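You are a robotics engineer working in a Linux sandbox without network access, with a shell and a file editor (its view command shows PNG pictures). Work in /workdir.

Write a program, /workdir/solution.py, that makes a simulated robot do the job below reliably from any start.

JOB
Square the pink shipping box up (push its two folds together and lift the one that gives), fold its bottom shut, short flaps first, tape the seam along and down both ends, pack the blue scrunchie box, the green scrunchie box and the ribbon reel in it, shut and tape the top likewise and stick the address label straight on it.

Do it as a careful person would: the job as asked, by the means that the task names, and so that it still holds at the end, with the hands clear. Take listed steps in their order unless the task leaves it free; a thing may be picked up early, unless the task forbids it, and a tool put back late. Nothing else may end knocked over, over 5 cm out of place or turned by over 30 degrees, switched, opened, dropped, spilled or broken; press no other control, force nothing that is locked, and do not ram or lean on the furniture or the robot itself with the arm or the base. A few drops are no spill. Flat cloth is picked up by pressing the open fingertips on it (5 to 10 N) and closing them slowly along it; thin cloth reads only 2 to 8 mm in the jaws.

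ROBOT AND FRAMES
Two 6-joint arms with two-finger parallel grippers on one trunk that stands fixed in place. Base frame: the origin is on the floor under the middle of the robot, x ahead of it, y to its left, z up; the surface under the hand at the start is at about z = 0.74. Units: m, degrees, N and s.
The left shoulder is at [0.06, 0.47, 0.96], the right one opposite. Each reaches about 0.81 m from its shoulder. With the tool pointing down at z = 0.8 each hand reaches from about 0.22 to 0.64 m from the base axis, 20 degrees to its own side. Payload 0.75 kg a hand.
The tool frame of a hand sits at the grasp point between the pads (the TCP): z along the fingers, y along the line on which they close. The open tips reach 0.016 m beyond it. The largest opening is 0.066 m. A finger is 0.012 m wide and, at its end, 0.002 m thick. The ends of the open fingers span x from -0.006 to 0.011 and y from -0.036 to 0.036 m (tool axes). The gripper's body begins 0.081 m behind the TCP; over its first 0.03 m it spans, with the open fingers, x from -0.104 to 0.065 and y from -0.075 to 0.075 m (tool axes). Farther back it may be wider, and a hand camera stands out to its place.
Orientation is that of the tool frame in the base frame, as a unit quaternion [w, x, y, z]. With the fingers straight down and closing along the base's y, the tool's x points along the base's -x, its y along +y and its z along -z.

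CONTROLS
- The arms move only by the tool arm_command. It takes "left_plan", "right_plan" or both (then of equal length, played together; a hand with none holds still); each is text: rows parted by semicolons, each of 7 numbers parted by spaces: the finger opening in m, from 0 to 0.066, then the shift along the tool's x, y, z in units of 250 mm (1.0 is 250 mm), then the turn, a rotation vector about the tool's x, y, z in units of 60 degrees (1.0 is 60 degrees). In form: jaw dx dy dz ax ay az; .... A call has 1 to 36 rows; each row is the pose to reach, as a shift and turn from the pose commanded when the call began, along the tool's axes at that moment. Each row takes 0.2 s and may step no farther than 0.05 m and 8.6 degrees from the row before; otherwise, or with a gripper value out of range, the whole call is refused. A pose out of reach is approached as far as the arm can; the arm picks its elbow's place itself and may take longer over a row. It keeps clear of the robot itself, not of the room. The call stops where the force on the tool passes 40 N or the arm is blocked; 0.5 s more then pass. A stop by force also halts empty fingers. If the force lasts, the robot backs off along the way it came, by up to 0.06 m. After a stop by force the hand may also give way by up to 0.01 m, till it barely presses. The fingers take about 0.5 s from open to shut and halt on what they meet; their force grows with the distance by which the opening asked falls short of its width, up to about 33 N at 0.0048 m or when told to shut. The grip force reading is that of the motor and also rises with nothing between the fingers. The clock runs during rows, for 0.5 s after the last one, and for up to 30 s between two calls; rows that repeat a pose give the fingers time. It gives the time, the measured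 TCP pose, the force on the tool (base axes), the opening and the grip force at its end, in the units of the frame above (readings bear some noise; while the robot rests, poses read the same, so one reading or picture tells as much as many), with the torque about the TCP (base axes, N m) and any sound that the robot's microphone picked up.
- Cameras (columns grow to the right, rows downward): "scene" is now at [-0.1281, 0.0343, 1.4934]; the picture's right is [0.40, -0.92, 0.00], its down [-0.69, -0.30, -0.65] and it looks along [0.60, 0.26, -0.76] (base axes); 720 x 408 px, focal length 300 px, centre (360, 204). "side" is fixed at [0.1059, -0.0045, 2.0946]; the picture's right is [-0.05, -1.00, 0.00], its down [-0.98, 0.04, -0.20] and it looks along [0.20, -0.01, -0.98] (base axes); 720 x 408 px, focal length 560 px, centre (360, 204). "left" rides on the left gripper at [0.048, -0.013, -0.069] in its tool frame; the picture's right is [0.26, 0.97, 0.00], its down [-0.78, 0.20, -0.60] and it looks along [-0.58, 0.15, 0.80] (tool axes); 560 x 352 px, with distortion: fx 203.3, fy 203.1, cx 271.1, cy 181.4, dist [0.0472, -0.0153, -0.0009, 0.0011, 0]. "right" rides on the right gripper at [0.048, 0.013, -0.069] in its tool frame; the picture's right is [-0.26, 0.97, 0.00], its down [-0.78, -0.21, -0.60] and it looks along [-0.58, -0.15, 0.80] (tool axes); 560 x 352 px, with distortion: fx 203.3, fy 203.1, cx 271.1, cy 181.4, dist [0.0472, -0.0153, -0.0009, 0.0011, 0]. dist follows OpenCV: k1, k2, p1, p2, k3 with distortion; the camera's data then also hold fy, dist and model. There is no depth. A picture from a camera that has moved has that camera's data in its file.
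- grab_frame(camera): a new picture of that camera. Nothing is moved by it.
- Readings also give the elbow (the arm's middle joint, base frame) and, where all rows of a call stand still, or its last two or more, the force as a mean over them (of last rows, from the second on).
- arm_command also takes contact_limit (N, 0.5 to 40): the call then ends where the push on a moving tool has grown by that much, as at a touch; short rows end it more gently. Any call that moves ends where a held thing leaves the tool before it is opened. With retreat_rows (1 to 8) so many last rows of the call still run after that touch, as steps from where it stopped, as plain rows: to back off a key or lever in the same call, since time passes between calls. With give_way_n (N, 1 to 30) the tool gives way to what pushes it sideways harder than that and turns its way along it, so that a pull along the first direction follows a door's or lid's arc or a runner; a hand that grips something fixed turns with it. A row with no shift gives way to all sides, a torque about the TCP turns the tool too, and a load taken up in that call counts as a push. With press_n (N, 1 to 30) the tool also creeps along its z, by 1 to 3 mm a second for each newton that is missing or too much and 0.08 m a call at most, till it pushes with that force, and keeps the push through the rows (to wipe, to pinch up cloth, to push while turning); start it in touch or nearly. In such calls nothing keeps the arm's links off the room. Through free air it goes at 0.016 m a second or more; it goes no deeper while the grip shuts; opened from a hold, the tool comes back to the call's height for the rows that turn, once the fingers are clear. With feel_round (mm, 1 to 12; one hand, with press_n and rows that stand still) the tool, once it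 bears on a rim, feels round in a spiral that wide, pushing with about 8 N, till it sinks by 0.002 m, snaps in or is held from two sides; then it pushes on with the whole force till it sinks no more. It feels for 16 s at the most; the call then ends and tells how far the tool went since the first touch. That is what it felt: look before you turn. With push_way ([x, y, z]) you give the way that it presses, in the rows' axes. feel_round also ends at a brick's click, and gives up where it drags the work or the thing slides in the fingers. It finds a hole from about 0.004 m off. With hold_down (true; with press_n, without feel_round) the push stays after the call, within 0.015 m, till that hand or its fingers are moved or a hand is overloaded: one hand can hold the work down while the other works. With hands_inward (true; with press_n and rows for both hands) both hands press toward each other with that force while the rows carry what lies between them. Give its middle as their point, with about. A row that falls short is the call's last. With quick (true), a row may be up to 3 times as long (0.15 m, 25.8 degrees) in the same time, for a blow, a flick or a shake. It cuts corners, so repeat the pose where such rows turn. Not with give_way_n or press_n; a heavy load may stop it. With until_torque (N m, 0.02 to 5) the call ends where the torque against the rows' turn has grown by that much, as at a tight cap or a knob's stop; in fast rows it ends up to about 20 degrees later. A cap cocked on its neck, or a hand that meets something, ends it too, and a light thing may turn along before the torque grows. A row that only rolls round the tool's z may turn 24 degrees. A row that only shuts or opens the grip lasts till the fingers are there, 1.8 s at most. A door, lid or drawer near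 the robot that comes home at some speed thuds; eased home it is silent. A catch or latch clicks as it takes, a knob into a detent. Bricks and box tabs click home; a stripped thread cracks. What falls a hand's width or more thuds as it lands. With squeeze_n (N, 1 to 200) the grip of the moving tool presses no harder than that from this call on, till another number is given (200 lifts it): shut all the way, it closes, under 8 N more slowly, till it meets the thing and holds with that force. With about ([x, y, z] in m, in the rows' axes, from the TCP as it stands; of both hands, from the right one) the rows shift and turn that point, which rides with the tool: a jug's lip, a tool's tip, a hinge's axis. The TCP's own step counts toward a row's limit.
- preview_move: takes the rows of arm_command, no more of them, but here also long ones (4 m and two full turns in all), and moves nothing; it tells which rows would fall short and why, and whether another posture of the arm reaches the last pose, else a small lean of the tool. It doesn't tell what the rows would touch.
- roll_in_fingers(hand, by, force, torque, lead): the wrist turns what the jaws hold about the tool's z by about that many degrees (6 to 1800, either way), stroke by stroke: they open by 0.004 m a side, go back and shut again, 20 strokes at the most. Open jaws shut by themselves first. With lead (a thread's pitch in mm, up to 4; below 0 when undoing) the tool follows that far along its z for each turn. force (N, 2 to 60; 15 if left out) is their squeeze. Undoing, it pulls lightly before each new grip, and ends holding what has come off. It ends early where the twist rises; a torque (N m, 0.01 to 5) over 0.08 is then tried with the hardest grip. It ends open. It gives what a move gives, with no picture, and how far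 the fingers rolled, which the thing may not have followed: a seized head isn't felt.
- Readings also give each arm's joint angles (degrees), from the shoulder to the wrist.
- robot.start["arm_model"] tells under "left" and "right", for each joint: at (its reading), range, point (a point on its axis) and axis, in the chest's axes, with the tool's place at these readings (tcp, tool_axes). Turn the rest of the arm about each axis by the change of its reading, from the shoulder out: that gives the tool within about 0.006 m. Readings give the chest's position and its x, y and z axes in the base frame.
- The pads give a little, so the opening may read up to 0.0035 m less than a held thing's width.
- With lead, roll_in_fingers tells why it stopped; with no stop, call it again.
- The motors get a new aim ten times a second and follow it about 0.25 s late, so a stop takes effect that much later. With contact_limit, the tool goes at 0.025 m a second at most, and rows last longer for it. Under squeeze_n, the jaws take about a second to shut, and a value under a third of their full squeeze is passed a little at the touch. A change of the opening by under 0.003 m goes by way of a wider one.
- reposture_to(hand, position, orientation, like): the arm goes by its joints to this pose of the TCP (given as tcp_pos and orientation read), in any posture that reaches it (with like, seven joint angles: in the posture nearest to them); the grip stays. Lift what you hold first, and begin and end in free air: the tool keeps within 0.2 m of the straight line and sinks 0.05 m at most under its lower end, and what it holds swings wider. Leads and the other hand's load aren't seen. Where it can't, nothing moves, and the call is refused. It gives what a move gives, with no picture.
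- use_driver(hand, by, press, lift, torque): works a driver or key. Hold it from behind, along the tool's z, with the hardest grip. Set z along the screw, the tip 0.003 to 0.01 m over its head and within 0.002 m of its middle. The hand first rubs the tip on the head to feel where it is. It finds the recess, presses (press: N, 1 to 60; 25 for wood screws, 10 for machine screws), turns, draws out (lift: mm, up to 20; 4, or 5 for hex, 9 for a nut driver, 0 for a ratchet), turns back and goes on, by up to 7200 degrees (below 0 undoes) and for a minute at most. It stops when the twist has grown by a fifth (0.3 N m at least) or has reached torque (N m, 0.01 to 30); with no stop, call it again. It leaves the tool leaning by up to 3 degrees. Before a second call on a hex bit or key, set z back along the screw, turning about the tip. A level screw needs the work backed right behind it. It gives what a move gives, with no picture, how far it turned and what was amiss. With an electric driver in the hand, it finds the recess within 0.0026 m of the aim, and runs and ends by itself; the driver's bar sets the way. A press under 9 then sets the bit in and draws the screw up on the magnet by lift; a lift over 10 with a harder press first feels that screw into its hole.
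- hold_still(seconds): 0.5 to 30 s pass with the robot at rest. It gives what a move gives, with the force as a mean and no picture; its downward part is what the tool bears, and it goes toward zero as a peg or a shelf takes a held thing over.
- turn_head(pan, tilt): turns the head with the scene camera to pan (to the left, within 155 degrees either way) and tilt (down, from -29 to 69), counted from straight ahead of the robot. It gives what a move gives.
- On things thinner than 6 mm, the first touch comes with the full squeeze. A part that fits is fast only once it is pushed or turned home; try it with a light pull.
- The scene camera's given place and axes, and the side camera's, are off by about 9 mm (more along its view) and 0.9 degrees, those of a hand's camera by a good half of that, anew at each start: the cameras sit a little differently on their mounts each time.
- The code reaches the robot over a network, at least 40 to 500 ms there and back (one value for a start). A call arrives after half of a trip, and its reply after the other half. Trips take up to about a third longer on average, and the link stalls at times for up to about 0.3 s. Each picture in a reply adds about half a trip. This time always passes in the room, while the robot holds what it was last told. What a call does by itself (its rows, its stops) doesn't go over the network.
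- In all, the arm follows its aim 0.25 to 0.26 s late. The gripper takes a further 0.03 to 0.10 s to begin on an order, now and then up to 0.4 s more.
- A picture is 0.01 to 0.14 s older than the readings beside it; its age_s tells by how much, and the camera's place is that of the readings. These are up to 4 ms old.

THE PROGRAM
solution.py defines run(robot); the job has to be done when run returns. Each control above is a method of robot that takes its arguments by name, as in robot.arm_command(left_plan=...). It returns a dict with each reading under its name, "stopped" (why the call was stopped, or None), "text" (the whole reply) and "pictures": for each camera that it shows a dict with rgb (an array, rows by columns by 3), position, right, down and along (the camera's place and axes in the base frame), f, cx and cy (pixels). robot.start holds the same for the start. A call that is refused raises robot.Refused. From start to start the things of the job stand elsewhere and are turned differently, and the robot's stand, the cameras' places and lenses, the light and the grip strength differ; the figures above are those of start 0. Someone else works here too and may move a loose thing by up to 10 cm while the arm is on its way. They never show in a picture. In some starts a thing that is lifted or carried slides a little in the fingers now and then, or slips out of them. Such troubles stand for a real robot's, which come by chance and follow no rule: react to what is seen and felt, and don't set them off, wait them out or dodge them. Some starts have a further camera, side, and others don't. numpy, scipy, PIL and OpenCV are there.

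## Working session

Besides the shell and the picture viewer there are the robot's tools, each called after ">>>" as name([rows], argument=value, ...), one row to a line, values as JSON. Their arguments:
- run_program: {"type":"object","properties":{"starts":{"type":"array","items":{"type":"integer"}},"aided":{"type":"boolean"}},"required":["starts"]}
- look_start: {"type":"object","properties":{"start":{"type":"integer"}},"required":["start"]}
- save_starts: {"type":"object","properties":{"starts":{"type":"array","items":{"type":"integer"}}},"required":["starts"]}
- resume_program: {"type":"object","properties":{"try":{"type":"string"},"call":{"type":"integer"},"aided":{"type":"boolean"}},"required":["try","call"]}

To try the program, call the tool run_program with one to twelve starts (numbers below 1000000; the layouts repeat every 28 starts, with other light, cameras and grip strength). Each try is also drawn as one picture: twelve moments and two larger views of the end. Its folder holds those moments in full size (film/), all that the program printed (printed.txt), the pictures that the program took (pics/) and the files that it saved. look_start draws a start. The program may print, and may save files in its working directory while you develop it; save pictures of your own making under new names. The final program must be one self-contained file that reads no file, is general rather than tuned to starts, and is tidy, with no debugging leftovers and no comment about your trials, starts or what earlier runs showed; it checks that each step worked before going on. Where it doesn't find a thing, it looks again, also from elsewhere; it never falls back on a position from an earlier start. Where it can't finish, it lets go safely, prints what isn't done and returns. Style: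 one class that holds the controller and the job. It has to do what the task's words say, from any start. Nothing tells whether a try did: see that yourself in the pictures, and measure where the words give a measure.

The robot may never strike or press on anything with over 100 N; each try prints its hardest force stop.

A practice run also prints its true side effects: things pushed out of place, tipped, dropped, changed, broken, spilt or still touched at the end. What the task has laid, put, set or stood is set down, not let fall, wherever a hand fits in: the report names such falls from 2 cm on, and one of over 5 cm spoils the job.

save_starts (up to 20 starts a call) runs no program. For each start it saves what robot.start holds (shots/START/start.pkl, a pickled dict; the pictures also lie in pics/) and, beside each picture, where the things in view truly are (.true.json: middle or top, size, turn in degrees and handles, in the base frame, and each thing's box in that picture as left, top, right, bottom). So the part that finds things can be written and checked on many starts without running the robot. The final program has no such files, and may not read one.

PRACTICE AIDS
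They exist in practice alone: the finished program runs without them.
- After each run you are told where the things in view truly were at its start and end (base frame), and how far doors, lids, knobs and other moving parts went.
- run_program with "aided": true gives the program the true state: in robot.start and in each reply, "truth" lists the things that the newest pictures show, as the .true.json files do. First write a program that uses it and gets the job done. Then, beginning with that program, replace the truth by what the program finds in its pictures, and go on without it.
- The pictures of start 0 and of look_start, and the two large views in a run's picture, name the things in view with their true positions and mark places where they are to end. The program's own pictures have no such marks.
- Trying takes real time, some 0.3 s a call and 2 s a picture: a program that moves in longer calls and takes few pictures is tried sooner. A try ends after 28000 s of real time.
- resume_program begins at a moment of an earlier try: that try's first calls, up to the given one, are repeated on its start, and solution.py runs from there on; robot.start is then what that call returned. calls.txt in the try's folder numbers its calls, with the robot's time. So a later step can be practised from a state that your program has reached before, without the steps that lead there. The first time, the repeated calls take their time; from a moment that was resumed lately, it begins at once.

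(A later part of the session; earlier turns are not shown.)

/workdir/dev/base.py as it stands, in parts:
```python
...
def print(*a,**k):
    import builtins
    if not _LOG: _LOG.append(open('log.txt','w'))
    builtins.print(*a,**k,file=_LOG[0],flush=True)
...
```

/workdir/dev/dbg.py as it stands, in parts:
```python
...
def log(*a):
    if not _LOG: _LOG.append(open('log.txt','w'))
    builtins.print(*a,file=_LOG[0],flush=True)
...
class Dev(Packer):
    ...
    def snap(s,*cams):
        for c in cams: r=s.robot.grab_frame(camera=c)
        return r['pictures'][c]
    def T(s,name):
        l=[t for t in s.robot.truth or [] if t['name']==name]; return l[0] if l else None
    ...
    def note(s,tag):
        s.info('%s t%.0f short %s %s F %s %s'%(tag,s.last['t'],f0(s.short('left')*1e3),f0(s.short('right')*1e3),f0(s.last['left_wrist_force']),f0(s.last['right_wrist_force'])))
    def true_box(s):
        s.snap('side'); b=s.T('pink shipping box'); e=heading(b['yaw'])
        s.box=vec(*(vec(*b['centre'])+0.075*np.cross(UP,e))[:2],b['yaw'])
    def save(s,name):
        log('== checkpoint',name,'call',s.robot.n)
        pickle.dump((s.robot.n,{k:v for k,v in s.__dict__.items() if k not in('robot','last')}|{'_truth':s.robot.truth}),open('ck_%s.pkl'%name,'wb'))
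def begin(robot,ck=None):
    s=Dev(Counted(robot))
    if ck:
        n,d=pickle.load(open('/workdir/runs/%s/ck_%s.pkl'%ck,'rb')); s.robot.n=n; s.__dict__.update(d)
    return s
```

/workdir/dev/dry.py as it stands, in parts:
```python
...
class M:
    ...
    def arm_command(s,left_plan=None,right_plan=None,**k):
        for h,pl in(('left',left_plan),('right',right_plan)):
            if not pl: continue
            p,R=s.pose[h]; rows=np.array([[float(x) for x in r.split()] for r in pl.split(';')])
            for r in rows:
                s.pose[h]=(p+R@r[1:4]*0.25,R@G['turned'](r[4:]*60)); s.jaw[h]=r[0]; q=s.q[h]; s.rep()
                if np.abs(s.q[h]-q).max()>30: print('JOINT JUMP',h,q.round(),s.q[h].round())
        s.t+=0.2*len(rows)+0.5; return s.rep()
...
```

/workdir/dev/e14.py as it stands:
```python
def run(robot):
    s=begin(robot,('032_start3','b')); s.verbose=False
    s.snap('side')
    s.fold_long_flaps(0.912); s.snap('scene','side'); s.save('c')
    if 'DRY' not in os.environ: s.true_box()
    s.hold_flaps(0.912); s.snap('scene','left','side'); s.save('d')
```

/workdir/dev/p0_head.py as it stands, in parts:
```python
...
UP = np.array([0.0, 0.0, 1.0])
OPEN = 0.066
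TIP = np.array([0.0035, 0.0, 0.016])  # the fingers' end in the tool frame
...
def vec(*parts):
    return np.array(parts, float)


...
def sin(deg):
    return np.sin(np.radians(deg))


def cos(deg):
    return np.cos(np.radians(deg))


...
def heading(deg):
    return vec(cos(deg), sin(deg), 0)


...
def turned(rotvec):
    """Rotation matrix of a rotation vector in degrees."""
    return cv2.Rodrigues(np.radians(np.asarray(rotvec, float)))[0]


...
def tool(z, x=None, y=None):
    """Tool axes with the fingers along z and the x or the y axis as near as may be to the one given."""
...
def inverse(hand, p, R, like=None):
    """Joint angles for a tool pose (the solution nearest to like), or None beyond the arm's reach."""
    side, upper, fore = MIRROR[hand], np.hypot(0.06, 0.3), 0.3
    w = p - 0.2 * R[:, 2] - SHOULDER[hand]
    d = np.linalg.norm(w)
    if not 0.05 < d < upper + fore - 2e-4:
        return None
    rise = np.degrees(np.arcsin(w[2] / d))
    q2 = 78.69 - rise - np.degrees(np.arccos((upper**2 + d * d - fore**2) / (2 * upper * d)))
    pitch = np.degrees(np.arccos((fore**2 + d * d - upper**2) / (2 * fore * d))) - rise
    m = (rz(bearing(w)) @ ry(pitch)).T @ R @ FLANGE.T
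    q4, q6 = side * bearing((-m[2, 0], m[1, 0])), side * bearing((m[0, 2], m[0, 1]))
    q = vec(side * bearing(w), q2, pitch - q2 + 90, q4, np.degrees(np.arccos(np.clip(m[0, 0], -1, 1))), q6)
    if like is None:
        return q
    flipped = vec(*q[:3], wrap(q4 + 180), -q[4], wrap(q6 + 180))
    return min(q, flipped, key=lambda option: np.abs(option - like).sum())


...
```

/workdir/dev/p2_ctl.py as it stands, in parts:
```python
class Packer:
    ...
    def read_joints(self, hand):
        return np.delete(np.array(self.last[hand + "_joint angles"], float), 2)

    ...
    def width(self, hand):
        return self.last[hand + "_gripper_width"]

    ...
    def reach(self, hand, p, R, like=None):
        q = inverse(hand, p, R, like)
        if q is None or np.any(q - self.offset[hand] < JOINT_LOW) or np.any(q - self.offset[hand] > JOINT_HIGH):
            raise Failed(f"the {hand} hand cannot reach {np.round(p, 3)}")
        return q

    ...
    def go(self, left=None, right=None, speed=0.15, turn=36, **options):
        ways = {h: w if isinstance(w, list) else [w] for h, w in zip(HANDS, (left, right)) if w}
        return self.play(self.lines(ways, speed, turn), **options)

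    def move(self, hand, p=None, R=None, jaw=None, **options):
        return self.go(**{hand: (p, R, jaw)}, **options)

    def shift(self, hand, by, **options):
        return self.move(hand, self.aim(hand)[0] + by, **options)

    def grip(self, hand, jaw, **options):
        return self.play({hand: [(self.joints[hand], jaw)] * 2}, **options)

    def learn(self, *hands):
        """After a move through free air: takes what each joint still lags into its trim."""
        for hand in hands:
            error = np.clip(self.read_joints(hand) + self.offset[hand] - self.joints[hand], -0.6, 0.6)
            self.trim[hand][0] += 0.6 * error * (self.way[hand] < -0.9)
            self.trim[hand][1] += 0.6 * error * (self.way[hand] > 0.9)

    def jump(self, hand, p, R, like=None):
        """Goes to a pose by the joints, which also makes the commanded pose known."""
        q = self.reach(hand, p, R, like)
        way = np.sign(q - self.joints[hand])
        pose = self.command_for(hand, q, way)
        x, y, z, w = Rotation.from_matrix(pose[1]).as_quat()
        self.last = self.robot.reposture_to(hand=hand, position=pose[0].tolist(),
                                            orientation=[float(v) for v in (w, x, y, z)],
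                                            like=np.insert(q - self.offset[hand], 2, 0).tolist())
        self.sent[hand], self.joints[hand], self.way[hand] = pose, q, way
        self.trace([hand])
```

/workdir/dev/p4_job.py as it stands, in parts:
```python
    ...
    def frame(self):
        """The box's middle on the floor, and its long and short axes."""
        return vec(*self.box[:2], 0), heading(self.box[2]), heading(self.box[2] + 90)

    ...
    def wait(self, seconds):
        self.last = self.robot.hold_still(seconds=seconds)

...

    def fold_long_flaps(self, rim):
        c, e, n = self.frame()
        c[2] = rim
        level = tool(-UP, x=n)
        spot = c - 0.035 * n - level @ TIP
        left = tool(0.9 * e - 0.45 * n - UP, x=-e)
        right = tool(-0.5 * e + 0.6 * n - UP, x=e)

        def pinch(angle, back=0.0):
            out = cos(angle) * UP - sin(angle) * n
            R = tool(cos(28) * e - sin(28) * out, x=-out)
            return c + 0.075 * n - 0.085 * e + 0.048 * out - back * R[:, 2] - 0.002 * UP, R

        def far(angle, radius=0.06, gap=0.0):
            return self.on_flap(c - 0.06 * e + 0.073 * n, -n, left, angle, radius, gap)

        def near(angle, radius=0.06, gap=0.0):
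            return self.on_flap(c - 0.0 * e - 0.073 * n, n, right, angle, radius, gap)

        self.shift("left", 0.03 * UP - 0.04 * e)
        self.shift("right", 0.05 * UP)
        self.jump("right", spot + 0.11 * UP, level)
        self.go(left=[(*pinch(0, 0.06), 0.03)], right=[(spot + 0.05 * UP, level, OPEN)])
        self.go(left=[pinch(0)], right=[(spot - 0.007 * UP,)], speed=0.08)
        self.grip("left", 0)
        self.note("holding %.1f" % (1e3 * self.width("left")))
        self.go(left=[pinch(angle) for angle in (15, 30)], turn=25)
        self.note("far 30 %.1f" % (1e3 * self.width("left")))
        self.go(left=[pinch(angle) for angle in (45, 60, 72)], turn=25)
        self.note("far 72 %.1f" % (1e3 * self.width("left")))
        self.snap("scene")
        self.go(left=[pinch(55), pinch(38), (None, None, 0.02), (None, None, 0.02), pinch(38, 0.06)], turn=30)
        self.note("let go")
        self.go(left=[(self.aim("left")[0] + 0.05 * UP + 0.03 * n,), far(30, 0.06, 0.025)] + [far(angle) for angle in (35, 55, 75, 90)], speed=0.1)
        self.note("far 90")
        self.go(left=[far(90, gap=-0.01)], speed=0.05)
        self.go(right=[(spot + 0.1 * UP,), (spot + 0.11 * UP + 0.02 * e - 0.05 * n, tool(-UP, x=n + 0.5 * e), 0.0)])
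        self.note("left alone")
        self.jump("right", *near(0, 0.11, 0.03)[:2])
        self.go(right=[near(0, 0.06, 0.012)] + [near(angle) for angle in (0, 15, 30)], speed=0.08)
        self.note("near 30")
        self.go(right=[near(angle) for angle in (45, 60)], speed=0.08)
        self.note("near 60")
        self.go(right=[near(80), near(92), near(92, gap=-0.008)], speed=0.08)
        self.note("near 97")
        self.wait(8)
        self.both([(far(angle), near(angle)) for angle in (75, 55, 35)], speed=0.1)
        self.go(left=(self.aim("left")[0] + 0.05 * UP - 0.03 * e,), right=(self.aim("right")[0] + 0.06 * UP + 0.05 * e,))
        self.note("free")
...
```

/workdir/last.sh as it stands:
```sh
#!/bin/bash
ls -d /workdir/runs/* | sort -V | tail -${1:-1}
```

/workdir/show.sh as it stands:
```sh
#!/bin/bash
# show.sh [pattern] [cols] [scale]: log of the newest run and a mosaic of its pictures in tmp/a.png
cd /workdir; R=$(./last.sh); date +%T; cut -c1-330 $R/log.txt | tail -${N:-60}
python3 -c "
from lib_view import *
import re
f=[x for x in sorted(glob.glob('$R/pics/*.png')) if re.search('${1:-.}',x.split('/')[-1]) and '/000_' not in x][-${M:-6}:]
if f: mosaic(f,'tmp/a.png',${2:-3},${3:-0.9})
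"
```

>>> resume_program(try="032_start3", call=77, aided=true)

```text
start 3: the program ran to its end; ended at 177 s after 28 calls; force stops 0; side effects: order box back bottom is still touched; picture: runs/036_start3/film.png
truly, at the start (base frame, m): pink shipping box middle [0.402, 0.024, 0.742], turned -85.0 degrees; scrunchie box middle [0.341, 0.204, 0.757], turned -80.0 degrees; pink shipping box inside top [0.36, 0.02, 0.818], turned -85.0 degrees; scrunchie box middle [0.426, 0.267, 0.757], turned -85.0 degrees; ribbon reel middle [0.524, 0.184, 0.753], turned -153.0 degrees; address label middle [0.596, 0.204, 0.816], turned -77.0 degrees; pink shipping box left bottom flap middle [0.317, 0.047, 0.748], turned to 0.0 degrees (shut 90.0, open 0.0); pink shipping box front bottom flap middle [0.316, 0.017, 0.742], turned to 0.0 degrees (shut 90.0, open 0.0); pink shipping box back bottom flap middle [0.328, -0.133, 0.751], turned to 0.0 degrees (shut 90.0, open 0.0); pink shipping box left wall middle [0.399, 0.054, 0.748], turned to 2.0 degrees (shut 90.0, open 0.0); pink shipping box back wall middle [0.414, -0.126, 0.751], turned to 178.0 degrees (shut 90.0, open 0.0); pink shipping box left top flap middle [0.481, 0.06, 0.748], turned to 0.0 degrees (shut 90.0, open 0.0); pink shipping box front top flap middle [0.488, 0.031, 0.742], turned to 0.0 degrees (shut 90.0, open 0.0); pink shipping box back top flap middle [0.5, -0.119, 0.751], turned to 0.0 degrees (shut 90.0, open 0.0); label feeder middle [0.647, 0.216, 0.777], turned -77.0 degrees; yellow rag middle [0.543, 0.608, 0.863], its own corners [[0.454, 0.68, 0.863], [0.472, 0.523, 0.863], [0.628, 0.538, 0.866], [0.611, 0.694, 0.863]], 100% lying open
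truly, at the end (base frame, m): pink shipping box middle [0.379, -0.104, 0.864], turned -20.0 degrees; scrunchie box middle [0.338, 0.217, 0.757], turned -80.0 degrees; pink shipping box inside top [0.405, -0.032, 0.906], turned -20.0 degrees; scrunchie box middle [0.426, 0.267, 0.757], turned -85.0 degrees; ribbon reel middle [0.524, 0.184, 0.753], turned -153.0 degrees; address label middle [0.596, 0.204, 0.816], turned -77.0 degrees; pink shipping box left bottom flap middle [0.344, -0.011, 0.908], turned to 89.7 degrees (shut 90.0, open 0.0); pink shipping box back bottom flap middle [0.425, 0.002, 0.912], turned to 90.0 degrees (shut 90.0, open 0.0); pink shipping box front bottom flap middle [0.379, -0.104, 0.95], turned to 1.0 degrees (shut 90.0, open 0.0); pink shipping box left wall middle [0.308, 0.004, 0.864], turned to 87.4 degrees (shut 90.0, open 0.0); pink shipping box back wall middle [0.438, 0.037, 0.864], turned to 92.6 degrees (shut 90.0, open 0.0); pink shipping box right bottom flap middle [0.473, -0.056, 0.908], turned to 89.7 degrees (shut 90.0, open 0.0); pink shipping box right wall middle [0.509, -0.071, 0.864], turned to 87.4 degrees (shut 90.0, open 0.0); pink shipping box left top flap middle [0.308, 0.004, 0.782], turned to -0.6 degrees (shut 90.0, open 0.0); pink shipping box back top flap middle [0.438, 0.037, 0.778], turned to 1.1 degrees (shut 90.0, open 0.0); pink shipping box front top flap middle [0.379, -0.104, 0.778], turned to 0.7 degrees (shut 90.0, open 0.0)
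truly, parts that move: pink shipping box left bottom flap turns from 90 (shut) to 0 (open) degrees: 0 at the start, 0 to 98.5 on the way, 89.7 at the end; pink shipping box front bottom flap turns from 90 (shut) to 0 (open) degrees: 0 at the start, -0.3 to 7 on the way, 1 at the end; pink shipping box back bottom flap turns from 90 (shut) to 0 (open) degrees: 0 at the start, -0.6 to 90.3 on the way, 90 at the end; pink shipping box left wall turns from 90 (shut) to 0 (open) degrees: 2 at the start, 2 to 88.1 on the way, 87.4 at the end; pink shipping box back wall turns from 90 (shut) to 0 (open) degrees: 178 at the start, 91.9 to 178 on the way, 92.6 at the end; pink shipping box left top flap turns from 90 (shut) to 0 (open) degrees: 0 at the start, -0.7 to 0 on the way, -0.6 at the end; pink shipping box front top flap turns from 90 (shut) to 0 (open) degrees: 0 at the start, -1.6 to 2.3 on the way, 0.7 at the end; pink shipping box back top flap turns from 90 (shut) to 0 (open) degrees: 0 at the start, -0.3 to 5.6 on the way, 1.1 at the end
```

```bash
cd /workdir && ./show.sh . 3 0.9
```

```text
13:00:33
    holding 2.3 t136 short [2 -0 0] [-1 1 2] F [-4 5 1] [1 2 6] BOX [0.301 -0.129 0.864] yaw -46.0 tilt 90 Bb=0.3 Fb=-0.3 Lb=94.8 Rb=89 Bt=-0.3 Ft=0.7 Lt=-0.7 Lw=87.4
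    far 30 2.6 t138 short [5 3 2] [-2 0 2] F [-0 8 4] [0 2 5] BOX [0.301 -0.129 0.864] yaw -46.0 tilt 90 Bb=26.6 Fb=-0.3 Lb=95.4 Rb=89.5 Bt=-0.3 Ft=0.6 Lt=-0.7 Lw=87.8
    far 72 2.5 t140 short [5 2 5] [-2 0 1] F [1 9 5] [0 0 5] BOX [0.300 -0.129 0.864] yaw -46.0 tilt 90 Bb=70.1 Fb=-0.3 Lb=96 Rb=89.6 Bt=-0.3 Ft=1 Lt=-0.7 Lw=87.9
    let go t144 short [3 -2 2] [-2 -0 0] F [2 -9 -4] [-1 -0 4] BOX [0.300 -0.130 0.864] yaw -45.0 tilt 90 Bb=34.8 Fb=-0.3 Lb=96.7 Rb=90 Bt=-0.3 Ft=1 Lt=-0.7 Lw=87.7
    far 90 t149 short [5 0 8] [-2 -1 -2] F [2 1 8] [1 4 4] BOX [0.299 -0.134 0.864] yaw -45.0 tilt 90 Bb=85.2 Fb=-0.3 Lb=98.3 Rb=90.5 Bt=-0.2 Ft=2.3 Lt=-0.7 Lw=87.4
    left alone t152 short [3 -2 13] [-1 1 1] F [1 -0 12] [7 11 4] BOX [0.299 -0.134 0.864] yaw -45.0 tilt 90 Bb=90.3 Fb=-0.3 Lb=90 Rb=90 Bt=-0.2 Ft=2.3 Lt=-0.7 Lw=87.4
    near 30 t156 short [3 -2 10] [-2 -2 -1] F [1 1 9] [-8 -9 1] BOX [0.337 -0.124 0.864] yaw -36.0 tilt 90 Bb=90.3 Fb=7 Lb=90 Rb=90 Bt=2.9 Ft=-1.4 Lt=-0.6 Lw=87.4
    near 60 t158 short [4 -1 9] [-1 -1 -1] F [1 -0 7] [-8 -9 1] BOX [0.370 -0.104 0.864] yaw -25.0 tilt 90 Bb=84.9 Fb=4.2 Lb=90.5 Rb=89.6 Bt=5 Ft=-1.5 Lt=-0.6 Lw=87.4
    near 97 t159 short [2 -2 8] [0 -1 0] F [0 -0 7] [1 2 5] BOX [0.384 -0.093 0.864] yaw -21.0 tilt 90 Bb=64.7 Fb=1.5 Lb=92.5 Rb=89 Bt=5.6 Ft=-1.6 Lt=-0.6 Lw=87.4
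    free t172 short [3 0 3] [-2 2 1] F [7 -8 -0] [-0 -0 -6] BOX [0.382 -0.093 0.864] yaw -22.0 tilt 90 Bb=52.4 Fb=1.4 Lb=85.7 Rb=88.7 Bt=1.4 Ft=-1.3 Lt=-0.6 Lw=87.5
== checkpoint c call 100
    held t176 short [1 -2 12] [-2 2 3] F [-0 -3 9] [1 2 -5] BOX [0.379 -0.104 0.864] yaw -20.0 tilt 90 Bb=89 Fb=1 Lb=89.6 Rb=89.7 Bt=1.1 Ft=0.7 Lt=-0.6 Lw=87.4
== checkpoint d call 105
```

```bash
cd /workdir/dev && python3 - <<'E'
s=open('p4_job.py').read()
a=s.index('    def fold_long_flaps')
s=s[:a]+'''    def fold_long_flaps(self, rim):
        c, e, n = self.frame()
        c[2] = rim
        level = tool(-UP, x=n)
        spot = c - 0.035 * n - level @ TIP
        beyond = spot + 0.04 * e + 0.065 * n
        slant = tool(e - UP, x=-e)
        hold = c - 0.06 * e - slant @ TIP

        def pinch(side, angle, back=0.0):
            out = cos(angle) * UP - side * sin(angle) * n
            R = tool(cos(28) * e - sin(28) * out, x=-out)
            return c + side * 0.075 * n - 0.085 * e + 0.048 * out - back * R[:, 2] - 0.002 * UP, R

        self.shift("left", 0.03 * UP - 0.04 * e)
        self.shift("right", 0.05 * UP)
        self.jump("right", spot + 0.11 * UP, level)
        self.go(left=[(*pinch(1, 0, 0.06), 0.03)], right=[(spot + 0.05 * UP, level, OPEN)])
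        self.go(left=[pinch(1, 0)], right=[(spot - 0.009 * UP,)], speed=0.08)
        self.grip("left", 0)
        self.note("holding %.1f" % (1e3 * self.width("left")))
        self.go(left=[pinch(1, angle) for angle in (18, 36, 54, 72)], turn=25)
        self.note("far 72 %.1f" % (1e3 * self.width("left")))
        self.go(right=[(spot + 0.045 * UP,), (beyond + 0.045 * UP,), (beyond + 0.02 * UP,)], speed=0.1)
        self.note("taken over")
        self.go(left=[(None, None, 0.012), (None, None, 0.012), pinch(1, 72, 0.06)], speed=0.1)
        self.go(left=[(*pinch(-1, 0, 0.07), 0.03), pinch(-1, 0, 0.05), pinch(-1, 0)], right=[(beyond - 0.001 * UP,)])
        self.grip("left", 0)
        self.note("holding %.1f" % (1e3 * self.width("left")))
        self.go(left=[pinch(-1, angle) for angle in (18, 36, 54, 74)], turn=25)
        self.note("near 74 %.1f" % (1e3 * self.width("left")))
        self.wait(4)
        self.go(left=[pinch(-1, 57), pinch(-1, 40), (None, None, 0.016), (None, None, 0.016), pinch(-1, 40, 0.06)], turn=30)
        self.note("let go")
        self.go(left=[(hold - 0.07 * e - 0.025 * n + 0.075 * UP, slant, OPEN), (hold - 0.025 * n + 0.07 * UP,)])
        self.go(left=[(hold - 0.014 * n + 0.04 * UP,), (hold + 0.012 * UP,), (hold - 0.008 * UP,)], speed=0.06)
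        self.note("held")
        self.shift("right", 0.1 * UP + 0.03 * e - 0.03 * n)
        self.note("alone")

'''
open('p4_job.py','w').write(s)
open('e14.py','w').write('''def run(robot):
    s=begin(robot,('032_start3','b')); s.verbose=False
    s.snap('side')
    s.fold_long_flaps(0.912); s.snap('scene','left','side'); s.save('c')
''')
E
../mk.sh p0_head.py p2_ctl.py p4_job.py dbg.py e14.py; python3 dry.py 032_start3 b | tail -3; cat e12.py
```

```text
def run(robot):
    s=begin(robot,('026_start3','a')); s.verbose=False
    s.snap('side')
    b=s.T('pink shipping box'); e=heading(b['yaw']); n=np.cross(UP,e); c=vec(*b['centre'])+0.075*n; c[2]=0.912
    tip=vec(0.0035,0,0.016)
    def P(ph,r=0.058,off=0.0,dz=0):
        o=[]
        for d,f,k in((e,n,0.4),(-e,-n,0.3)):
            R=tool(d*0.42+k*f-UP,x=d)
            p=c-0.028*d-0.073*f+r*(cos(ph)*UP+sin(ph)*f)+(0.006+off)*(sin(ph)*UP-cos(ph)*f)+dz*UP
            o.append((p-R@tip,R,0.0))
        return o
    def seq(ps,speed=0.1,**k): return s.go(left=[p[0] for p in ps],right=[p[1] for p in ps],speed=speed,**k)
    def rep(tag): s.info('%s short %s %s F %s %s'%(tag,f0(s.short('left')*1e3),f0(s.short('right')*1e3),f0(s.last['left_wrist_force']),f0(s.last['right_wrist_force'])))
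    a,b=P(0,0.09,0.012)
    s.jump('left',a[0]-0.05*e,a[1]); s.jump('right',b[0]+0.05*e,b[1])
    seq([P(0,0.09,0.012),P(0,0.058,0.012)]); rep('ready')
    now=0
    for ph in(20,45,80,95,110):
        if not seq([P(x) for x in np.linspace(now,ph,4)]): break
        rep('to %d'%ph); now=ph
    s.snap('scene','side')
    seq([P(x) for x in np.linspace(now,25,5)[1:]]); rep('   back')
    s.go(left=(s.aim('left')[0]+0.04*UP-0.08*e,),right=(s.aim('right')[0]+0.04*UP+0.08*e,)); rep('up')
    s.save('a')
    g=vec(0.446,-0.415,0.769); u=heading(11); v=np.cross(UP,u)
    R=tool(u*cos(55)-UP*sin(55),x=-u)
    p=g-0.045*u-0.017*v; p[2]=0.766
    s.jump('right',p-0.06*R[:,2]+0.05*UP,R); s.move('right',p-0.05*R[:,2],jaw=0.05); s.learn('right'); s.move('right',p,speed=0.06); s.grip('right',0); s.snap('right','side'); rep('gripped')
    s.save('b')
    s.carried['right']=(0.3,R.T@(0.07*u+0.015*v))
    s.shift('right',0.08*UP,speed=0.08); rep('lifted w %.1f'%(s.width('right')*1e3)); log(s.T('red tape gun'))
    s.robot.hold_still(seconds=5); rep('later'); s.snap('right','scene','side')
    s.save('c')Traceback (most recent call last):
  File "/workdir/dev/dry.py", line 30, in <module>
    m=M(); G['run'](m); print('dry ok, t %.0f'%m.t)
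           ~~~~~~~~^^^
  File "../solution.py", line 443, in run
    s.fold_long_flaps(0.912); s.snap('scene','left','side'); s.save('c')
    ~~~~~~~~~~~~~~~~~^^^^^^^
  File "../solution.py", line 372, in fold_long_flaps
    self.go(left=[pinch(-1, angle) for angle in (18, 36, 54, 74)], turn=25)
    ~~~~~~~^^^^^^^^^^^^^^^^^^^^^^^^^^^^^^^^^^^^^^^^^^^^^^^^^^^^^^^^^^^^^^^^
  File "../solution.py", line 265, in go
    return self.play(self.lines(ways, speed, turn), **options)
                     ~~~~~~~~~~^^^^^^^^^^^^^^^^^^^
  File "../solution.py", line 258, in lines
    q[hand] = self.reach(hand, *blend(now[hand], goal[hand], i / steps), q[hand])
              ~~~~~~~~~~^^^^^^^^^^^^^^^^^^^^^^^^^^^^^^^^^^^^^^^^^^^^^^^^^^^^^^^^^
  File "../solution.py", line 197, in reach
    raise Failed(f"the {hand} hand cannot reach {np.round(p, 3)}")
<run_path>.Failed: the left hand cannot reach [ 0.258 -0.047  0.952]
```

>>> resume_program(try="032_start3", call=77, aided=true)

```text
start 3: the program crashed; ended at 149 s after 12 calls; force stops 0; side effects: order box back bottom is still touched; order box front bottom is still touched; picture: runs/037_start3/film.png
truly, at the start (base frame, m): pink shipping box middle [0.402, 0.024, 0.742], turned -85.0 degrees; scrunchie box middle [0.341, 0.204, 0.757], turned -80.0 degrees; pink shipping box inside top [0.36, 0.02, 0.818], turned -85.0 degrees; scrunchie box middle [0.426, 0.267, 0.757], turned -85.0 degrees; ribbon reel middle [0.524, 0.184, 0.753], turned -153.0 degrees; address label middle [0.596, 0.204, 0.816], turned -77.0 degrees; pink shipping box left bottom flap middle [0.317, 0.047, 0.748], turned to 0.0 degrees (shut 90.0, open 0.0); pink shipping box front bottom flap middle [0.316, 0.017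, 0.742], turned to 0.0 degrees (shut 90.0, open 0.0); pink shipping box back bottom flap middle [0.328, -0.133, 0.751], turned to 0.0 degrees (shut 90.0, open 0.0); pink shipping box left wall middle [0.399, 0.054, 0.748], turned to 2.0 degrees (shut 90.0, open 0.0); pink shipping box back wall middle [0.414, -0.126, 0.751], turned to 178.0 degrees (shut 90.0, open 0.0); pink shipping box left top flap middle [0.481, 0.06, 0.748], turned to 0.0 degrees (shut 90.0, open 0.0); pink shipping box front top flap middle [0.488, 0.031, 0.742], turned to 0.0 degrees (shut 90.0, open 0.0); pink shipping box back top flap middle [0.5, -0.119, 0.751], turned to 0.0 degrees (shut 90.0, open 0.0); label feeder middle [0.647, 0.216, 0.777], turned -77.0 degrees; yellow rag middle [0.543, 0.608, 0.863], its own corners [[0.454, 0.68, 0.863], [0.472, 0.523, 0.863], [0.628, 0.538, 0.866], [0.611, 0.694, 0.863]], 100% lying open
truly, at the end (base frame, m): pink shipping box middle [0.301, -0.128, 0.864], turned -46.0 degrees; scrunchie box middle [0.338, 0.217, 0.757], turned -80.0 degrees; pink shipping box inside top [0.356, -0.075, 0.906], turned -46.0 degrees; scrunchie box middle [0.426, 0.267, 0.757], turned -85.0 degrees; ribbon reel middle [0.524, 0.184, 0.753], turned -153.0 degrees; address label middle [0.596, 0.204, 0.816], turned -77.0 degrees; pink shipping box back bottom flap middle [0.387, -0.051, 0.912], turned to 90.0 degrees (shut 90.0, open 0.0); pink shipping box right bottom flap middle [0.406, -0.125, 0.908], turned to 89.7 degrees (shut 90.0, open 0.0); pink shipping box back wall middle [0.414, -0.024, 0.864], turned to 91.6 degrees (shut 90.0, open 0.0); pink shipping box front bottom flap middle [0.301, -0.128, 0.95], turned to 0.3 degrees (shut 90.0, open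 0.0); pink shipping box left bottom flap middle [0.309, -0.027, 0.908], turned to 89.7 degrees (shut 90.0, open 0.0); pink shipping box right wall middle [0.432, -0.153, 0.864], turned to 88.4 degrees (shut 90.0, open 0.0); pink shipping box left wall middle [0.284, 0.001, 0.864], turned to 88.4 degrees (shut 90.0, open 0.0); pink shipping box back top flap middle [0.413, -0.025, 0.778], turned to 2.1 degrees (shut 90.0, open 0.0); pink shipping box right top flap middle [0.432, -0.154, 0.781], turned to -1.3 degrees (shut 90.0, open 0.0); pink shipping box front top flap middle [0.301, -0.128, 0.778], turned to 0.3 degrees (shut 90.0, open 0.0)
truly, parts that move: pink shipping box left bottom flap turns from 90 (shut) to 0 (open) degrees: 0 at the start, 0 to 97.6 on the way, 89.7 at the end; pink shipping box front bottom flap turns from 90 (shut) to 0 (open) degrees: 0 at the start, -0.3 to 0.3 on the way, 0.3 at the end; pink shipping box back bottom flap turns from 90 (shut) to 0 (open) degrees: 0 at the start, -0.6 to 90 on the way, 90 at the end; pink shipping box left wall turns from 90 (shut) to 0 (open) degrees: 2 at the start, 2 to 88.4 on the way, 88.4 at the end; pink shipping box back wall turns from 90 (shut) to 0 (open) degrees: 178 at the start, 91.6 to 178 on the way, 91.6 at the end; pink shipping box left top flap turns from 90 (shut) to 0 (open) degrees: 0 at the start, -0.7 to 0 on the way, -0.7 at the end; pink shipping box front top flap turns from 90 (shut) to 0 (open) degrees: 0 at the start, 0 to 0.8 on the way, 0.3 at the end; pink shipping box back top flap turns from 90 (shut) to 0 (open) degrees: 0 at the start, -0.9 to 2.4 on the way, 2.1 at the end
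Traceback (most recent call last):
  File "solution.py", line 443, in run
    s.fold_long_flaps(0.912); s.snap('scene','left','side'); s.save('c')
    ~~~~~~~~~~~~~~~~~^^^^^^^
  File "solution.py", line 372, in fold_long_flaps
    self.go(left=[pinch(-1, angle) for angle in (18, 36, 54, 74)], turn=25)
    ~~~~~~~^^^^^^^^^^^^^^^^^^^^^^^^^^^^^^^^^^^^^^^^^^^^^^^^^^^^^^^^^^^^^^^^
  File "solution.py", line 265, in go
    return self.play(self.lines(ways, speed, turn), **options)
                     ~~~~~~~~~~^^^^^^^^^^^^^^^^^^^
  File "solution.py", line 258, in lines
    q[hand] = self.reach(hand, *blend(now[hand], goal[hand], i / steps), q[hand])
              ~~~~~~~~~~^^^^^^^^^^^^^^^^^^^^^^^^^^^^^^^^^^^^^^^^^^^^^^^^^^^^^^^^^
  File "solution.py", line 197, in reach
    raise Failed(f"the {hand} hand cannot reach {np.round(p, 3)}")
<run_path>.Failed: the left hand cannot reach [ 0.258 -0.047  0.952]
```

```bash
cd /workdir && ./show.sh . 3 0.9
```

```text
13:06:59
    holding 2.3 t136 short [1 0 1] [-1 0 2] F [-5 6 2] [2 2 6] BOX [0.301 -0.128 0.864] yaw -46.0 tilt 90 Bb=0.5 Fb=-0.3 Lb=96.5 Rb=91.4 Bt=-0.3 Ft=0.7 Lt=-0.7 Lw=87.4
    far 72 2.5 t140 short [5 1 5] [-1 -0 1] F [0 8 5] [-0 0 5] BOX [0.300 -0.129 0.864] yaw -46.0 tilt 90 Bb=70.2 Fb=-0.3 Lb=97.6 Rb=92 Bt=-0.2 Ft=0.8 Lt=-0.7 Lw=87.5
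    taken over t142 short [4 -0 4] [-0 -1 2] F [2 7 5] [4 4 11] BOX [0.299 -0.130 0.864] yaw -46.0 tilt 90 Bb=70.7 Fb=-0.3 Lb=87.7 Rb=89.2 Bt=-0.2 Lt=-0.7 Rt=-1.3 Lw=87.6
    holding 2.3 t149 short [0 -1 1] [-1 1 5] F [-3 8 0] [1 2 10] BOX [0.301 -0.128 0.864] yaw -46.0 tilt 90 Bb=90 Fb=0.3 Lb=89.7 Rb=89.7 Bt=2.1 Ft=0.3 Rt=-1.3 Lw=88.4
```

```bash
cd /workdir/dev && cat > t3.py <<'E'
exec(open('p0_head.py').read())
for yaw,cx,cy in((-47,.355,-.073),(-60,.365,-.07),(-70,.38,-.05)):
  for rim in(.912,.836):
    c=vec(cx,cy,rim); e=heading(yaw); n=heading(yaw+90)
    for side in(1,-1):
        q=None; o=[]
        for angle in(0,25,50,74):
            out = cos(angle) * UP - side * sin(angle) * n
            R = tool(cos(28) * e - sin(28) * out, x=-out)
            q=inverse('left',c + side * 0.075 * n - 0.085 * e + 0.048 * out,R,q); o.append(q.round().astype(int).tolist())
        print(yaw,rim,side,o)
E
python3 t3.py
```

```text
-47 0.912 1 [[60, 11, 119, -132, 16, 139], [70, 15, 115, -106, 33, 98], [76, 23, 112, -105, 50, 80], [80, 32, 109, -110, 65, 67]]
-47 0.912 -1 [[81, 20, 104, -92, 30, 110], [74, 17, 112, -135, 18, 171], [67, 19, 118, -5, -30, 57], [62, 26, 121, -15, -50, 84]]
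-47 0.836 1 [[60, 21, 122, -153, 27, 162], [70, 26, 117, -123, 38, 118], [76, 34, 112, -113, 54, 94], [80, 44, 106, -113, 69, 77]]
-47 0.836 -1 [[81, 29, 107, -111, 32, 133], [74, 27, 114, 28, -28, 9], [67, 31, 119, -3, -42, 55], [62, 40, 119, -13, -61, 81]]
-60 0.912 1 [[49, 13, 114, 134, 13, -140], [59, 14, 117, 34, -18, -56], [66, 19, 118, 48, -38, -86], [71, 28, 117, 47, -56, -101]]
-60 0.912 -1 [[73, 14, 114, -128, 14, 135], [63, 14, 117, -29, -17, 52], [56, 19, 118, -45, -37, 84], [51, 28, 118, -45, -56, 100]]
-60 0.836 1 [[49, 24, 117, 156, 24, -163], [59, 25, 119, 21, -30, -41], [66, 31, 118, 39, -47, -73], [71, 41, 115, 43, -64, -92]]
-60 0.836 -1 [[73, 24, 117, -152, 25, 160], [63, 25, 119, -17, -29, 39], [56, 31, 118, -36, -46, 72], [51, 41, 115, -40, -64, 91]]
-70 0.912 1 [[40, 17, 108, 98, 27, -114], [48, 15, 115, -31, -17, -2], [55, 18, 121, 14, -31, -63], [60, 25, 123, 21, -52, -87]]
-70 0.912 -1 [[62, 10, 120, 148, 14, -152], [52, 13, 118, 113, 30, -102], [45, 21, 115, 110, 48, -83], [41, 30, 113, 114, 64, -70]]
-70 0.836 1 [[40, 27, 111, 119, 31, -138], [48, 26, 118, -18, -29, -16], [55, 30, 121, 10, -44, -59], [60, 39, 120, 19, -63, -82]]
-70 0.836 -1 [[62, 21, 123, 164, 26, -169], [52, 24, 120, 130, 37, -123], [45, 32, 115, 119, 53, -97], [41, 42, 110, 118, 68, -80]]
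```

```bash
cd /workdir/dev && python3 - <<'E'
s=open('p2_ctl.py').read()
s=s.replace('''    def jump(self, hand, p, R, like=None):
        """Goes to a pose by the joints, which also makes the commanded pose known."""
        q = self.reach(hand, p, R, like)
''','''    def jump(self, hand, p, R, raised=False):
        """Goes to a pose by the joints, which also makes the commanded pose known; raised bends the wrist up."""
        q = self.reach(hand, p, R, vec(0, 0, 0, 0, -1000 if raised else 1000, 0))
''')
open('p2_ctl.py','w').write(s)
s=open('p0_head.py').read()
s=s.replace("return min(q, flipped, key=lambda option: np.abs(option - like).sum())","return min(q, flipped, key=lambda option: np.linalg.norm(option - like))")
open('p0_head.py','w').write(s)
s=open('p2_ctl.py').read().replace("-1000 if raised else 1000","-1e6 if raised else 1e6"); open('p2_ctl.py','w').write(s)
s=open('p4_job.py').read()
s=s.replace("cos(28) * e - sin(28) * out","cos(20) * e - sin(20) * out").replace("slant = tool(e - UP, x=-e)","slant = tool(cos(20) * e - sin(20) * UP, x=-UP)")
s=s.replace('''        self.go(left=[(*pinch(1, 0, 0.06), 0.03)], right=[(spot + 0.05 * UP, level, OPEN)])
''','''        self.jump("left", pinch(1, 0, 0.07)[0] + 0.03 * UP, pinch(1, 0)[1], raised=True)
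        self.go(left=[(*pinch(1, 0, 0.05), 0.03)], right=[(spot + 0.05 * UP, level, OPEN)])
''')
s=s.replace("hold = c - 0.06 * e - slant @ TIP","hold = c - 0.06 * e - slant @ TIP + 0.005 * UP")
open('p4_job.py','w').write(s)
s=open('dry.py').read().replace("if np.abs(s.q[h]-q).max()>30","if np.abs(s.q[h]-q).max()>20"); open('dry.py','w').write(s)
E
../mk.sh p0_head.py p2_ctl.py p4_job.py dbg.py e14.py; python3 dry.py 032_start3 b | tail -8
```

```text
Traceback (most recent call last):
  File "/workdir/dev/dry.py", line 30, in <module>
    m=M(); G['run'](m); print('dry ok, t %.0f'%m.t)
           ~~~~~~~~^^^
  File "../solution.py", line 444, in run
    s.fold_long_flaps(0.912); s.snap('scene','left','side'); s.save('c')
    ~~~~~~~~~~~~~~~~~^^^^^^^
  File "../solution.py", line 381, in fold_long_flaps
    self.shift("right", 0.1 * UP + 0.03 * e - 0.03 * n)
    ~~~~~~~~~~^^^^^^^^^^^^^^^^^^^^^^^^^^^^^^^^^^^^^^^^^
  File "../solution.py", line 271, in shift
    return self.move(hand, self.aim(hand)[0] + by, **options)
           ~~~~~~~~~^^^^^^^^^^^^^^^^^^^^^^^^^^^^^^^^^^^^^^^^^
  File "../solution.py", line 268, in move
    return self.go(**{hand: (p, R, jaw)}, **options)
           ~~~~~~~^^^^^^^^^^^^^^^^^^^^^^^^^^^^^^^^^^
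  File "../solution.py", line 265, in go
    return self.play(self.lines(ways, speed, turn), **options)
                     ~~~~~~~~~~^^^^^^^^^^^^^^^^^^^
  File "../solution.py", line 258, in lines
    q[hand] = self.reach(hand, *blend(now[hand], goal[hand], i / steps), q[hand])
              ~~~~~~~~~~^^^^^^^^^^^^^^^^^^^^^^^^^^^^^^^^^^^^^^^^^^^^^^^^^^^^^^^^^
  File "../solution.py", line 197, in reach
    raise Failed(f"the {hand} hand cannot reach {np.round(p, 3)}")
<run_path>.Failed: the right hand cannot reach [ 0.401 -0.105  0.977]
```

```bash
cd /workdir/dev && python3 - <<'E'
s=open('p4_job.py').read()
s=s.replace('''self.shift("right", 0.1 * UP + 0.03 * e - 0.03 * n)''','''self.go(right=[(beyond + 0.04 * UP,), (beyond + 0.08 * UP + 0.05 * e - 0.03 * n, tool(-UP, x=n + 0.6 * e))])''')
s+='''    def take_gun(self, place, yaw):
        u, v = heading(yaw), heading(yaw + 90)
        R = tool(u * cos(55) - UP * sin(55), x=-u)
        p = place - 0.045 * u - 0.017 * v
        p[2] = 0.766
        self.gun_home = p, R
        self.gun_axes = R.T @ np.column_stack([u, v, UP])
        self.roller = self.gun_axes @ vec(0.186, -0.034, 0.003)
        self.jump("right", p - 0.06 * R[:, 2] + 0.1 * UP, R)
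        self.move("right", p - 0.05 * R[:, 2], jaw=0.05)
        self.learn("right")
        self.move("right", p, speed=0.06)
        self.grip("right", 0)
        self.carried["right"] = (0.3, self.gun_axes @ vec(0.07, 0.015, 0))
        self.shift("right", 0.1 * UP, speed=0.08)

    def gun_pose(self, along, height, lean, across=0.0):
        """Pose of the right hand that has the gun's roller at this place over the box, its handle leaning to the left."""
        c, e, n = self.frame()
        R = np.column_stack([sin(lean) * e - cos(lean) * UP, cos(lean) * e + sin(lean) * UP, -n]) @ self.gun_axes.T
        return c + along * e + across * n + height * UP - R @ self.roller, R
'''
open('p4_job.py','w').write(s)
open('e14.py','w').write('''def run(robot):
    s=begin(robot,('032_start3','b')); s.verbose=False
    s.snap('side')
    s.fold_long_flaps(0.912); s.snap('scene','left','side'); s.save('c')
    s.take_gun(vec(0.446,-0.415,0.769),11); s.note('gun %.1f'%(s.width('right')*1e3)); s.save('d')
    if 'DRY' not in os.environ: s.true_box()
    p,R=s.gun_pose(0.105+0.012+0.03,0.912-0.045,0)
    s.shift('right',0.15*UP)
    s.go(right=[(p+0.08*heading(s.box[2]),R),(p,R)]); s.snap('scene','right','left','side'); s.note('ready'); log(s.T('red tape gun'),s.read_joints('right')); s.save('e')
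''')
E
../mk.sh p0_head.py p2_ctl.py p4_job.py dbg.py e14.py; python3 dry.py 032_start3 b | tail -8
```

```text
JOINT JUMP right [  2. -13. 149.  29.  10. -39.] [  2.  -7. 151.  67.   5. -77.]
JOINT JUMP right [  2.  -7. 151.  67.   5. -77.] [   2.    0.  152.  131.    7. -141.]
JOINT JUMP right [   2.    0.  152.  131.    7. -141.] [   2.    7.  152.  153.   14. -164.]
JOINT JUMP right [   4.    4.  145.  139.    8. -148.] [   4.    1.  145.  117.    5. -126.]
JOINT JUMP right [   4.    1.  145.  117.    5. -126.] [  4.  -2. 144.  80.   4. -88.]
JOINT JUMP right [  4.  -2. 144.  80.   4. -88.] [  4.  -5. 143.  47.   5. -56.]
JOINT JUMP right [  4.  -5. 143.  47.   5. -56.] [  4. -10. 141.  21.  11. -29.]
dry ok, t 48
```

```bash
cd /workdir/dev && python3 - <<'E'
s=open('p4_job.py').read()
s=s.replace('''self.jump("right", p - 0.06 * R[:, 2] + 0.1 * UP, R)''','''self.jump("right", p - 0.06 * R[:, 2] + 0.1 * UP, turned(-15 * v) @ R, raised=True)''').replace('''self.move("right", p - 0.05 * R[:, 2], jaw=0.05)''','''self.move("right", p - 0.05 * R[:, 2], R, 0.05)''')
s=s.replace('''self.shift("right", 0.1 * UP, speed=0.08)''','''self.go(right=[(p + 0.02 * UP,), (p + 0.12 * UP, turned(-20 * v) @ R)], speed=0.08)''')
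open('p4_job.py','w').write(s)
s=open('e14.py').read()
s=s.replace("    s.shift('right',0.15*UP)\n    s.go(right=[(p+0.08*heading(s.box[2]),R),(p,R)])","    s.jump('right',p+0.09*heading(s.box[2])+0.05*UP,R)\n    s.go(right=[(p,R)])")
open('e14.py','w').write(s)
E
../mk.sh p0_head.py p2_ctl.py p4_job.py dbg.py e14.py; python3 dry.py 032_start3 b | tail -8
```

```text
dry ok, t 44
```

>>> resume_program(try="032_start3", call=77, aided=true)

```text
start 3: the program crashed; ended at 182 s after 29 calls; force stops 0; side effects: order box back bottom is still touched; order box front bottom is still touched; order gun is still touched; picture: runs/038_start3/film.png
truly, at the start (base frame, m): pink shipping box middle [0.402, 0.024, 0.742], turned -85.0 degrees; scrunchie box middle [0.341, 0.204, 0.757], turned -80.0 degrees; pink shipping box inside top [0.36, 0.02, 0.818], turned -85.0 degrees; scrunchie box middle [0.426, 0.267, 0.757], turned -85.0 degrees; ribbon reel middle [0.524, 0.184, 0.753], turned -153.0 degrees; address label middle [0.596, 0.204, 0.816], turned -77.0 degrees; pink shipping box left bottom flap middle [0.317, 0.047, 0.748], turned to 0.0 degrees (shut 90.0, open 0.0); pink shipping box front bottom flap middle [0.316, 0.017, 0.742], turned to 0.0 degrees (shut 90.0, open 0.0); pink shipping box back bottom flap middle [0.328, -0.133, 0.751], turned to 0.0 degrees (shut 90.0, open 0.0); pink shipping box left wall middle [0.399, 0.054, 0.748], turned to 2.0 degrees (shut 90.0, open 0.0); pink shipping box back wall middle [0.414, -0.126, 0.751], turned to 178.0 degrees (shut 90.0, open 0.0); pink shipping box left top flap middle [0.481, 0.06, 0.748], turned to 0.0 degrees (shut 90.0, open 0.0); pink shipping box front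 top flap middle [0.488, 0.031, 0.742], turned to 0.0 degrees (shut 90.0, open 0.0); pink shipping box back top flap middle [0.5, -0.119, 0.751], turned to 0.0 degrees (shut 90.0, open 0.0); label feeder middle [0.647, 0.216, 0.777], turned -77.0 degrees; yellow rag middle [0.543, 0.608, 0.863], its own corners [[0.454, 0.68, 0.863], [0.472, 0.523, 0.863], [0.628, 0.538, 0.866], [0.611, 0.694, 0.863]], 100% lying open
truly, at the end (base frame, m): pink shipping box middle [0.297, -0.13, 0.864], turned -48.0 degrees; scrunchie box middle [0.338, 0.217, 0.757], turned -80.0 degrees; pink shipping box inside top [0.354, -0.079, 0.906], turned -48.0 degrees; scrunchie box middle [0.426, 0.267, 0.757], turned -85.0 degrees; ribbon reel middle [0.524, 0.184, 0.753], turned -153.0 degrees; address label middle [0.596, 0.204, 0.816], turned -77.0 degrees; pink shipping box left bottom flap middle [0.309, -0.029, 0.908], turned to 89.7 degrees (shut 90.0, open 0.0); red tape gun middle [0.443, -0.412, 0.903], turned 11.0 degrees; pink shipping box left wall middle [0.284, 0.0, 0.864], turned to 89.1 degrees (shut 90.0, open 0.0); pink shipping box front bottom flap middle [0.325, -0.105, 0.912], turned to 89.5 degrees (shut 90.0, open 0.0); pink shipping box back bottom flap middle [0.384, -0.055, 0.912], turned to 89.8 degrees (shut 90.0, open 0.0); pink shipping box back wall middle [0.413, -0.029, 0.864], turned to 90.9 degrees (shut 90.0, open 0.0); pink shipping box right bottom flap middle [0.401, -0.131, 0.908], turned to 89.7 degrees (shut 90.0, open 0.0); pink shipping box left top flap middle [0.284, 0.0, 0.781], turned to -0.6 degrees (shut 90.0, open 0.0); pink shipping box front top flap middle [0.298, -0.13, 0.778], turned to 1.2 degrees (shut 90.0, open 0.0);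 small gear middle [0.367, -0.672, 0.762], turned -90.0 degrees
truly, parts that move: pink shipping box left bottom flap turns from 90 (shut) to 0 (open) degrees: 0 at the start, 0 to 98 on the way, 89.7 at the end; pink shipping box front bottom flap turns from 90 (shut) to 0 (open) degrees: 0 at the start, -0.3 to 89.5 on the way, 89.5 at the end; pink shipping box back bottom flap turns from 90 (shut) to 0 (open) degrees: 0 at the start, -0.6 to 90.3 on the way, 89.8 at the end; pink shipping box left wall turns from 90 (shut) to 0 (open) degrees: 2 at the start, 2 to 89.5 on the way, 89.1 at the end; pink shipping box back wall turns from 90 (shut) to 0 (open) degrees: 178 at the start, 90.5 to 178 on the way, 90.9 at the end; pink shipping box left top flap turns from 90 (shut) to 0 (open) degrees: 0 at the start, -0.7 to 0 on the way, -0.6 at the end; pink shipping box front top flap turns from 90 (shut) to 0 (open) degrees: 0 at the start, 0 to 1.5 on the way, 1.2 at the end; pink shipping box back top flap turns from 90 (shut) to 0 (open) degrees: 0 at the start, -0.9 to 2.7 on the way, 0.8 at the end
Traceback (most recent call last):
  File "solution.py", line 469, in run
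    s.jump('right',p+0.09*heading(s.box[2])+0.05*UP,R)
    ~~~~~~^^^^^^^^^^^^^^^^^^^^^^^^^^^^^^^^^^^^^^^^^^^^
  File "solution.py", line 289, in jump
    self.last = self.robot.reposture_to(hand=hand, position=pose[0].tolist(),
                ~~~~~~~~~~~~~~~~~~~~~~~^^^^^^^^^^^^^^^^^^^^^^^^^^^^^^^^^^^^^^
  File "solution.py", line 420, in g
    s.n+=1; o=f(**kw)
              ~^^^^^^
Refused: it found no way there; nothing moved
```

```bash
cd /workdir && M=4 ./show.sh . 2 1
```

```text
13:13:12
    holding 2.5 t136 short [1 -0 -2] [-2 -0 2] F [-4 4 -1] [1 3 6] BOX [0.301 -0.129 0.864] yaw -45.0 tilt 90 Bb=0.2 Fb=-0.3 Lb=96.8 Rb=90.7 Bt=-0.3 Ft=0.7 Lt=-0.7 Lw=87.4
    far 72 2.5 t140 short [6 1 5] [-3 -0 0] F [1 10 9] [-1 0 4] BOX [0.299 -0.131 0.864] yaw -46.0 tilt 90 Bb=68.2 Fb=-0.3 Lb=98 Rb=90.2 Bt=-0.3 Ft=1.5 Lt=-0.7 Lw=87.6
    taken over t143 short [3 -2 6] [-0 -1 3] F [-0 8 8] [2 4 7] BOX [0.295 -0.134 0.864] yaw -47.0 tilt 90 Bb=68 Fb=-0.3 Lb=88.3 Rb=89.1 Bt=-0.3 Lt=-0.7 Rt=-1.3 Lw=87.9
    holding 2.3 t150 short [-1 -2 0] [1 0 6] F [-3 9 1] [0 0 8] BOX [0.298 -0.131 0.864] yaw -48.0 tilt 90 Bb=89.4 Fb=0.6 Lb=89.6 Rb=89.7 Bt=2 Lt=-0.7 Rt=-1.3 Lw=89.1
    near 74 2.6 t154 short [-5 -6 7] [1 1 5] F [-3 -4 11] [0 2 8] BOX [0.298 -0.130 0.864] yaw -48.0 tilt 90 Bb=90.1 Fb=69 Lb=90.3 Rb=89.8 Bt=1.6 Lt=-0.6 Rt=-1.3 Lw=89.5
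    let go t162 short [2 -2 3] [1 1 5] F [4 -8 -3] [0 -1 10] BOX [0.298 -0.130 0.864] yaw -48.0 tilt 90 Bb=90.3 Fb=38.2 Lb=90 Rb=90 Bt=1.8 Lt=-0.6 Rt=-1.3 Lw=89.1
    held t167 short [1 -4 13] [1 1 5] F [1 -3 10] [0 0 9] BOX [0.298 -0.130 0.864] yaw -48.0 tilt 90 Bb=90.3 Fb=88.5 Lb=90 Rb=90 Bt=1.7 Lt=-0.6 Rt=-1.3 Lw=89.1
    alone t169 short [1 -4 13] [-1 -0 1] F [-0 -2 11] [13 12 2] BOX [0.297 -0.130 0.864] yaw -48.0 tilt 90 Bb=89.5 Fb=88.6 Lb=89.7 Rb=89.7 Bt=0.8 Ft=1.3 Lt=-0.6 Lw=89.1
== checkpoint c call 99
    gun 21.8 t181 short [2 -3 13] [0 2 -0] F [0 -1 10] [9 2 -12] BOX [0.297 -0.130 0.864] yaw -48.0 tilt 90 red tape gun [0.443, -0.412, 0.902] yaw 11.0 tilt 17 Bb=89.8 Fb=89.5 Lb=89.7 Rb=89.7 Bt=0.8 Ft=1.2 Lt=-0.6 Lw=89.1
== checkpoint d call 104
```

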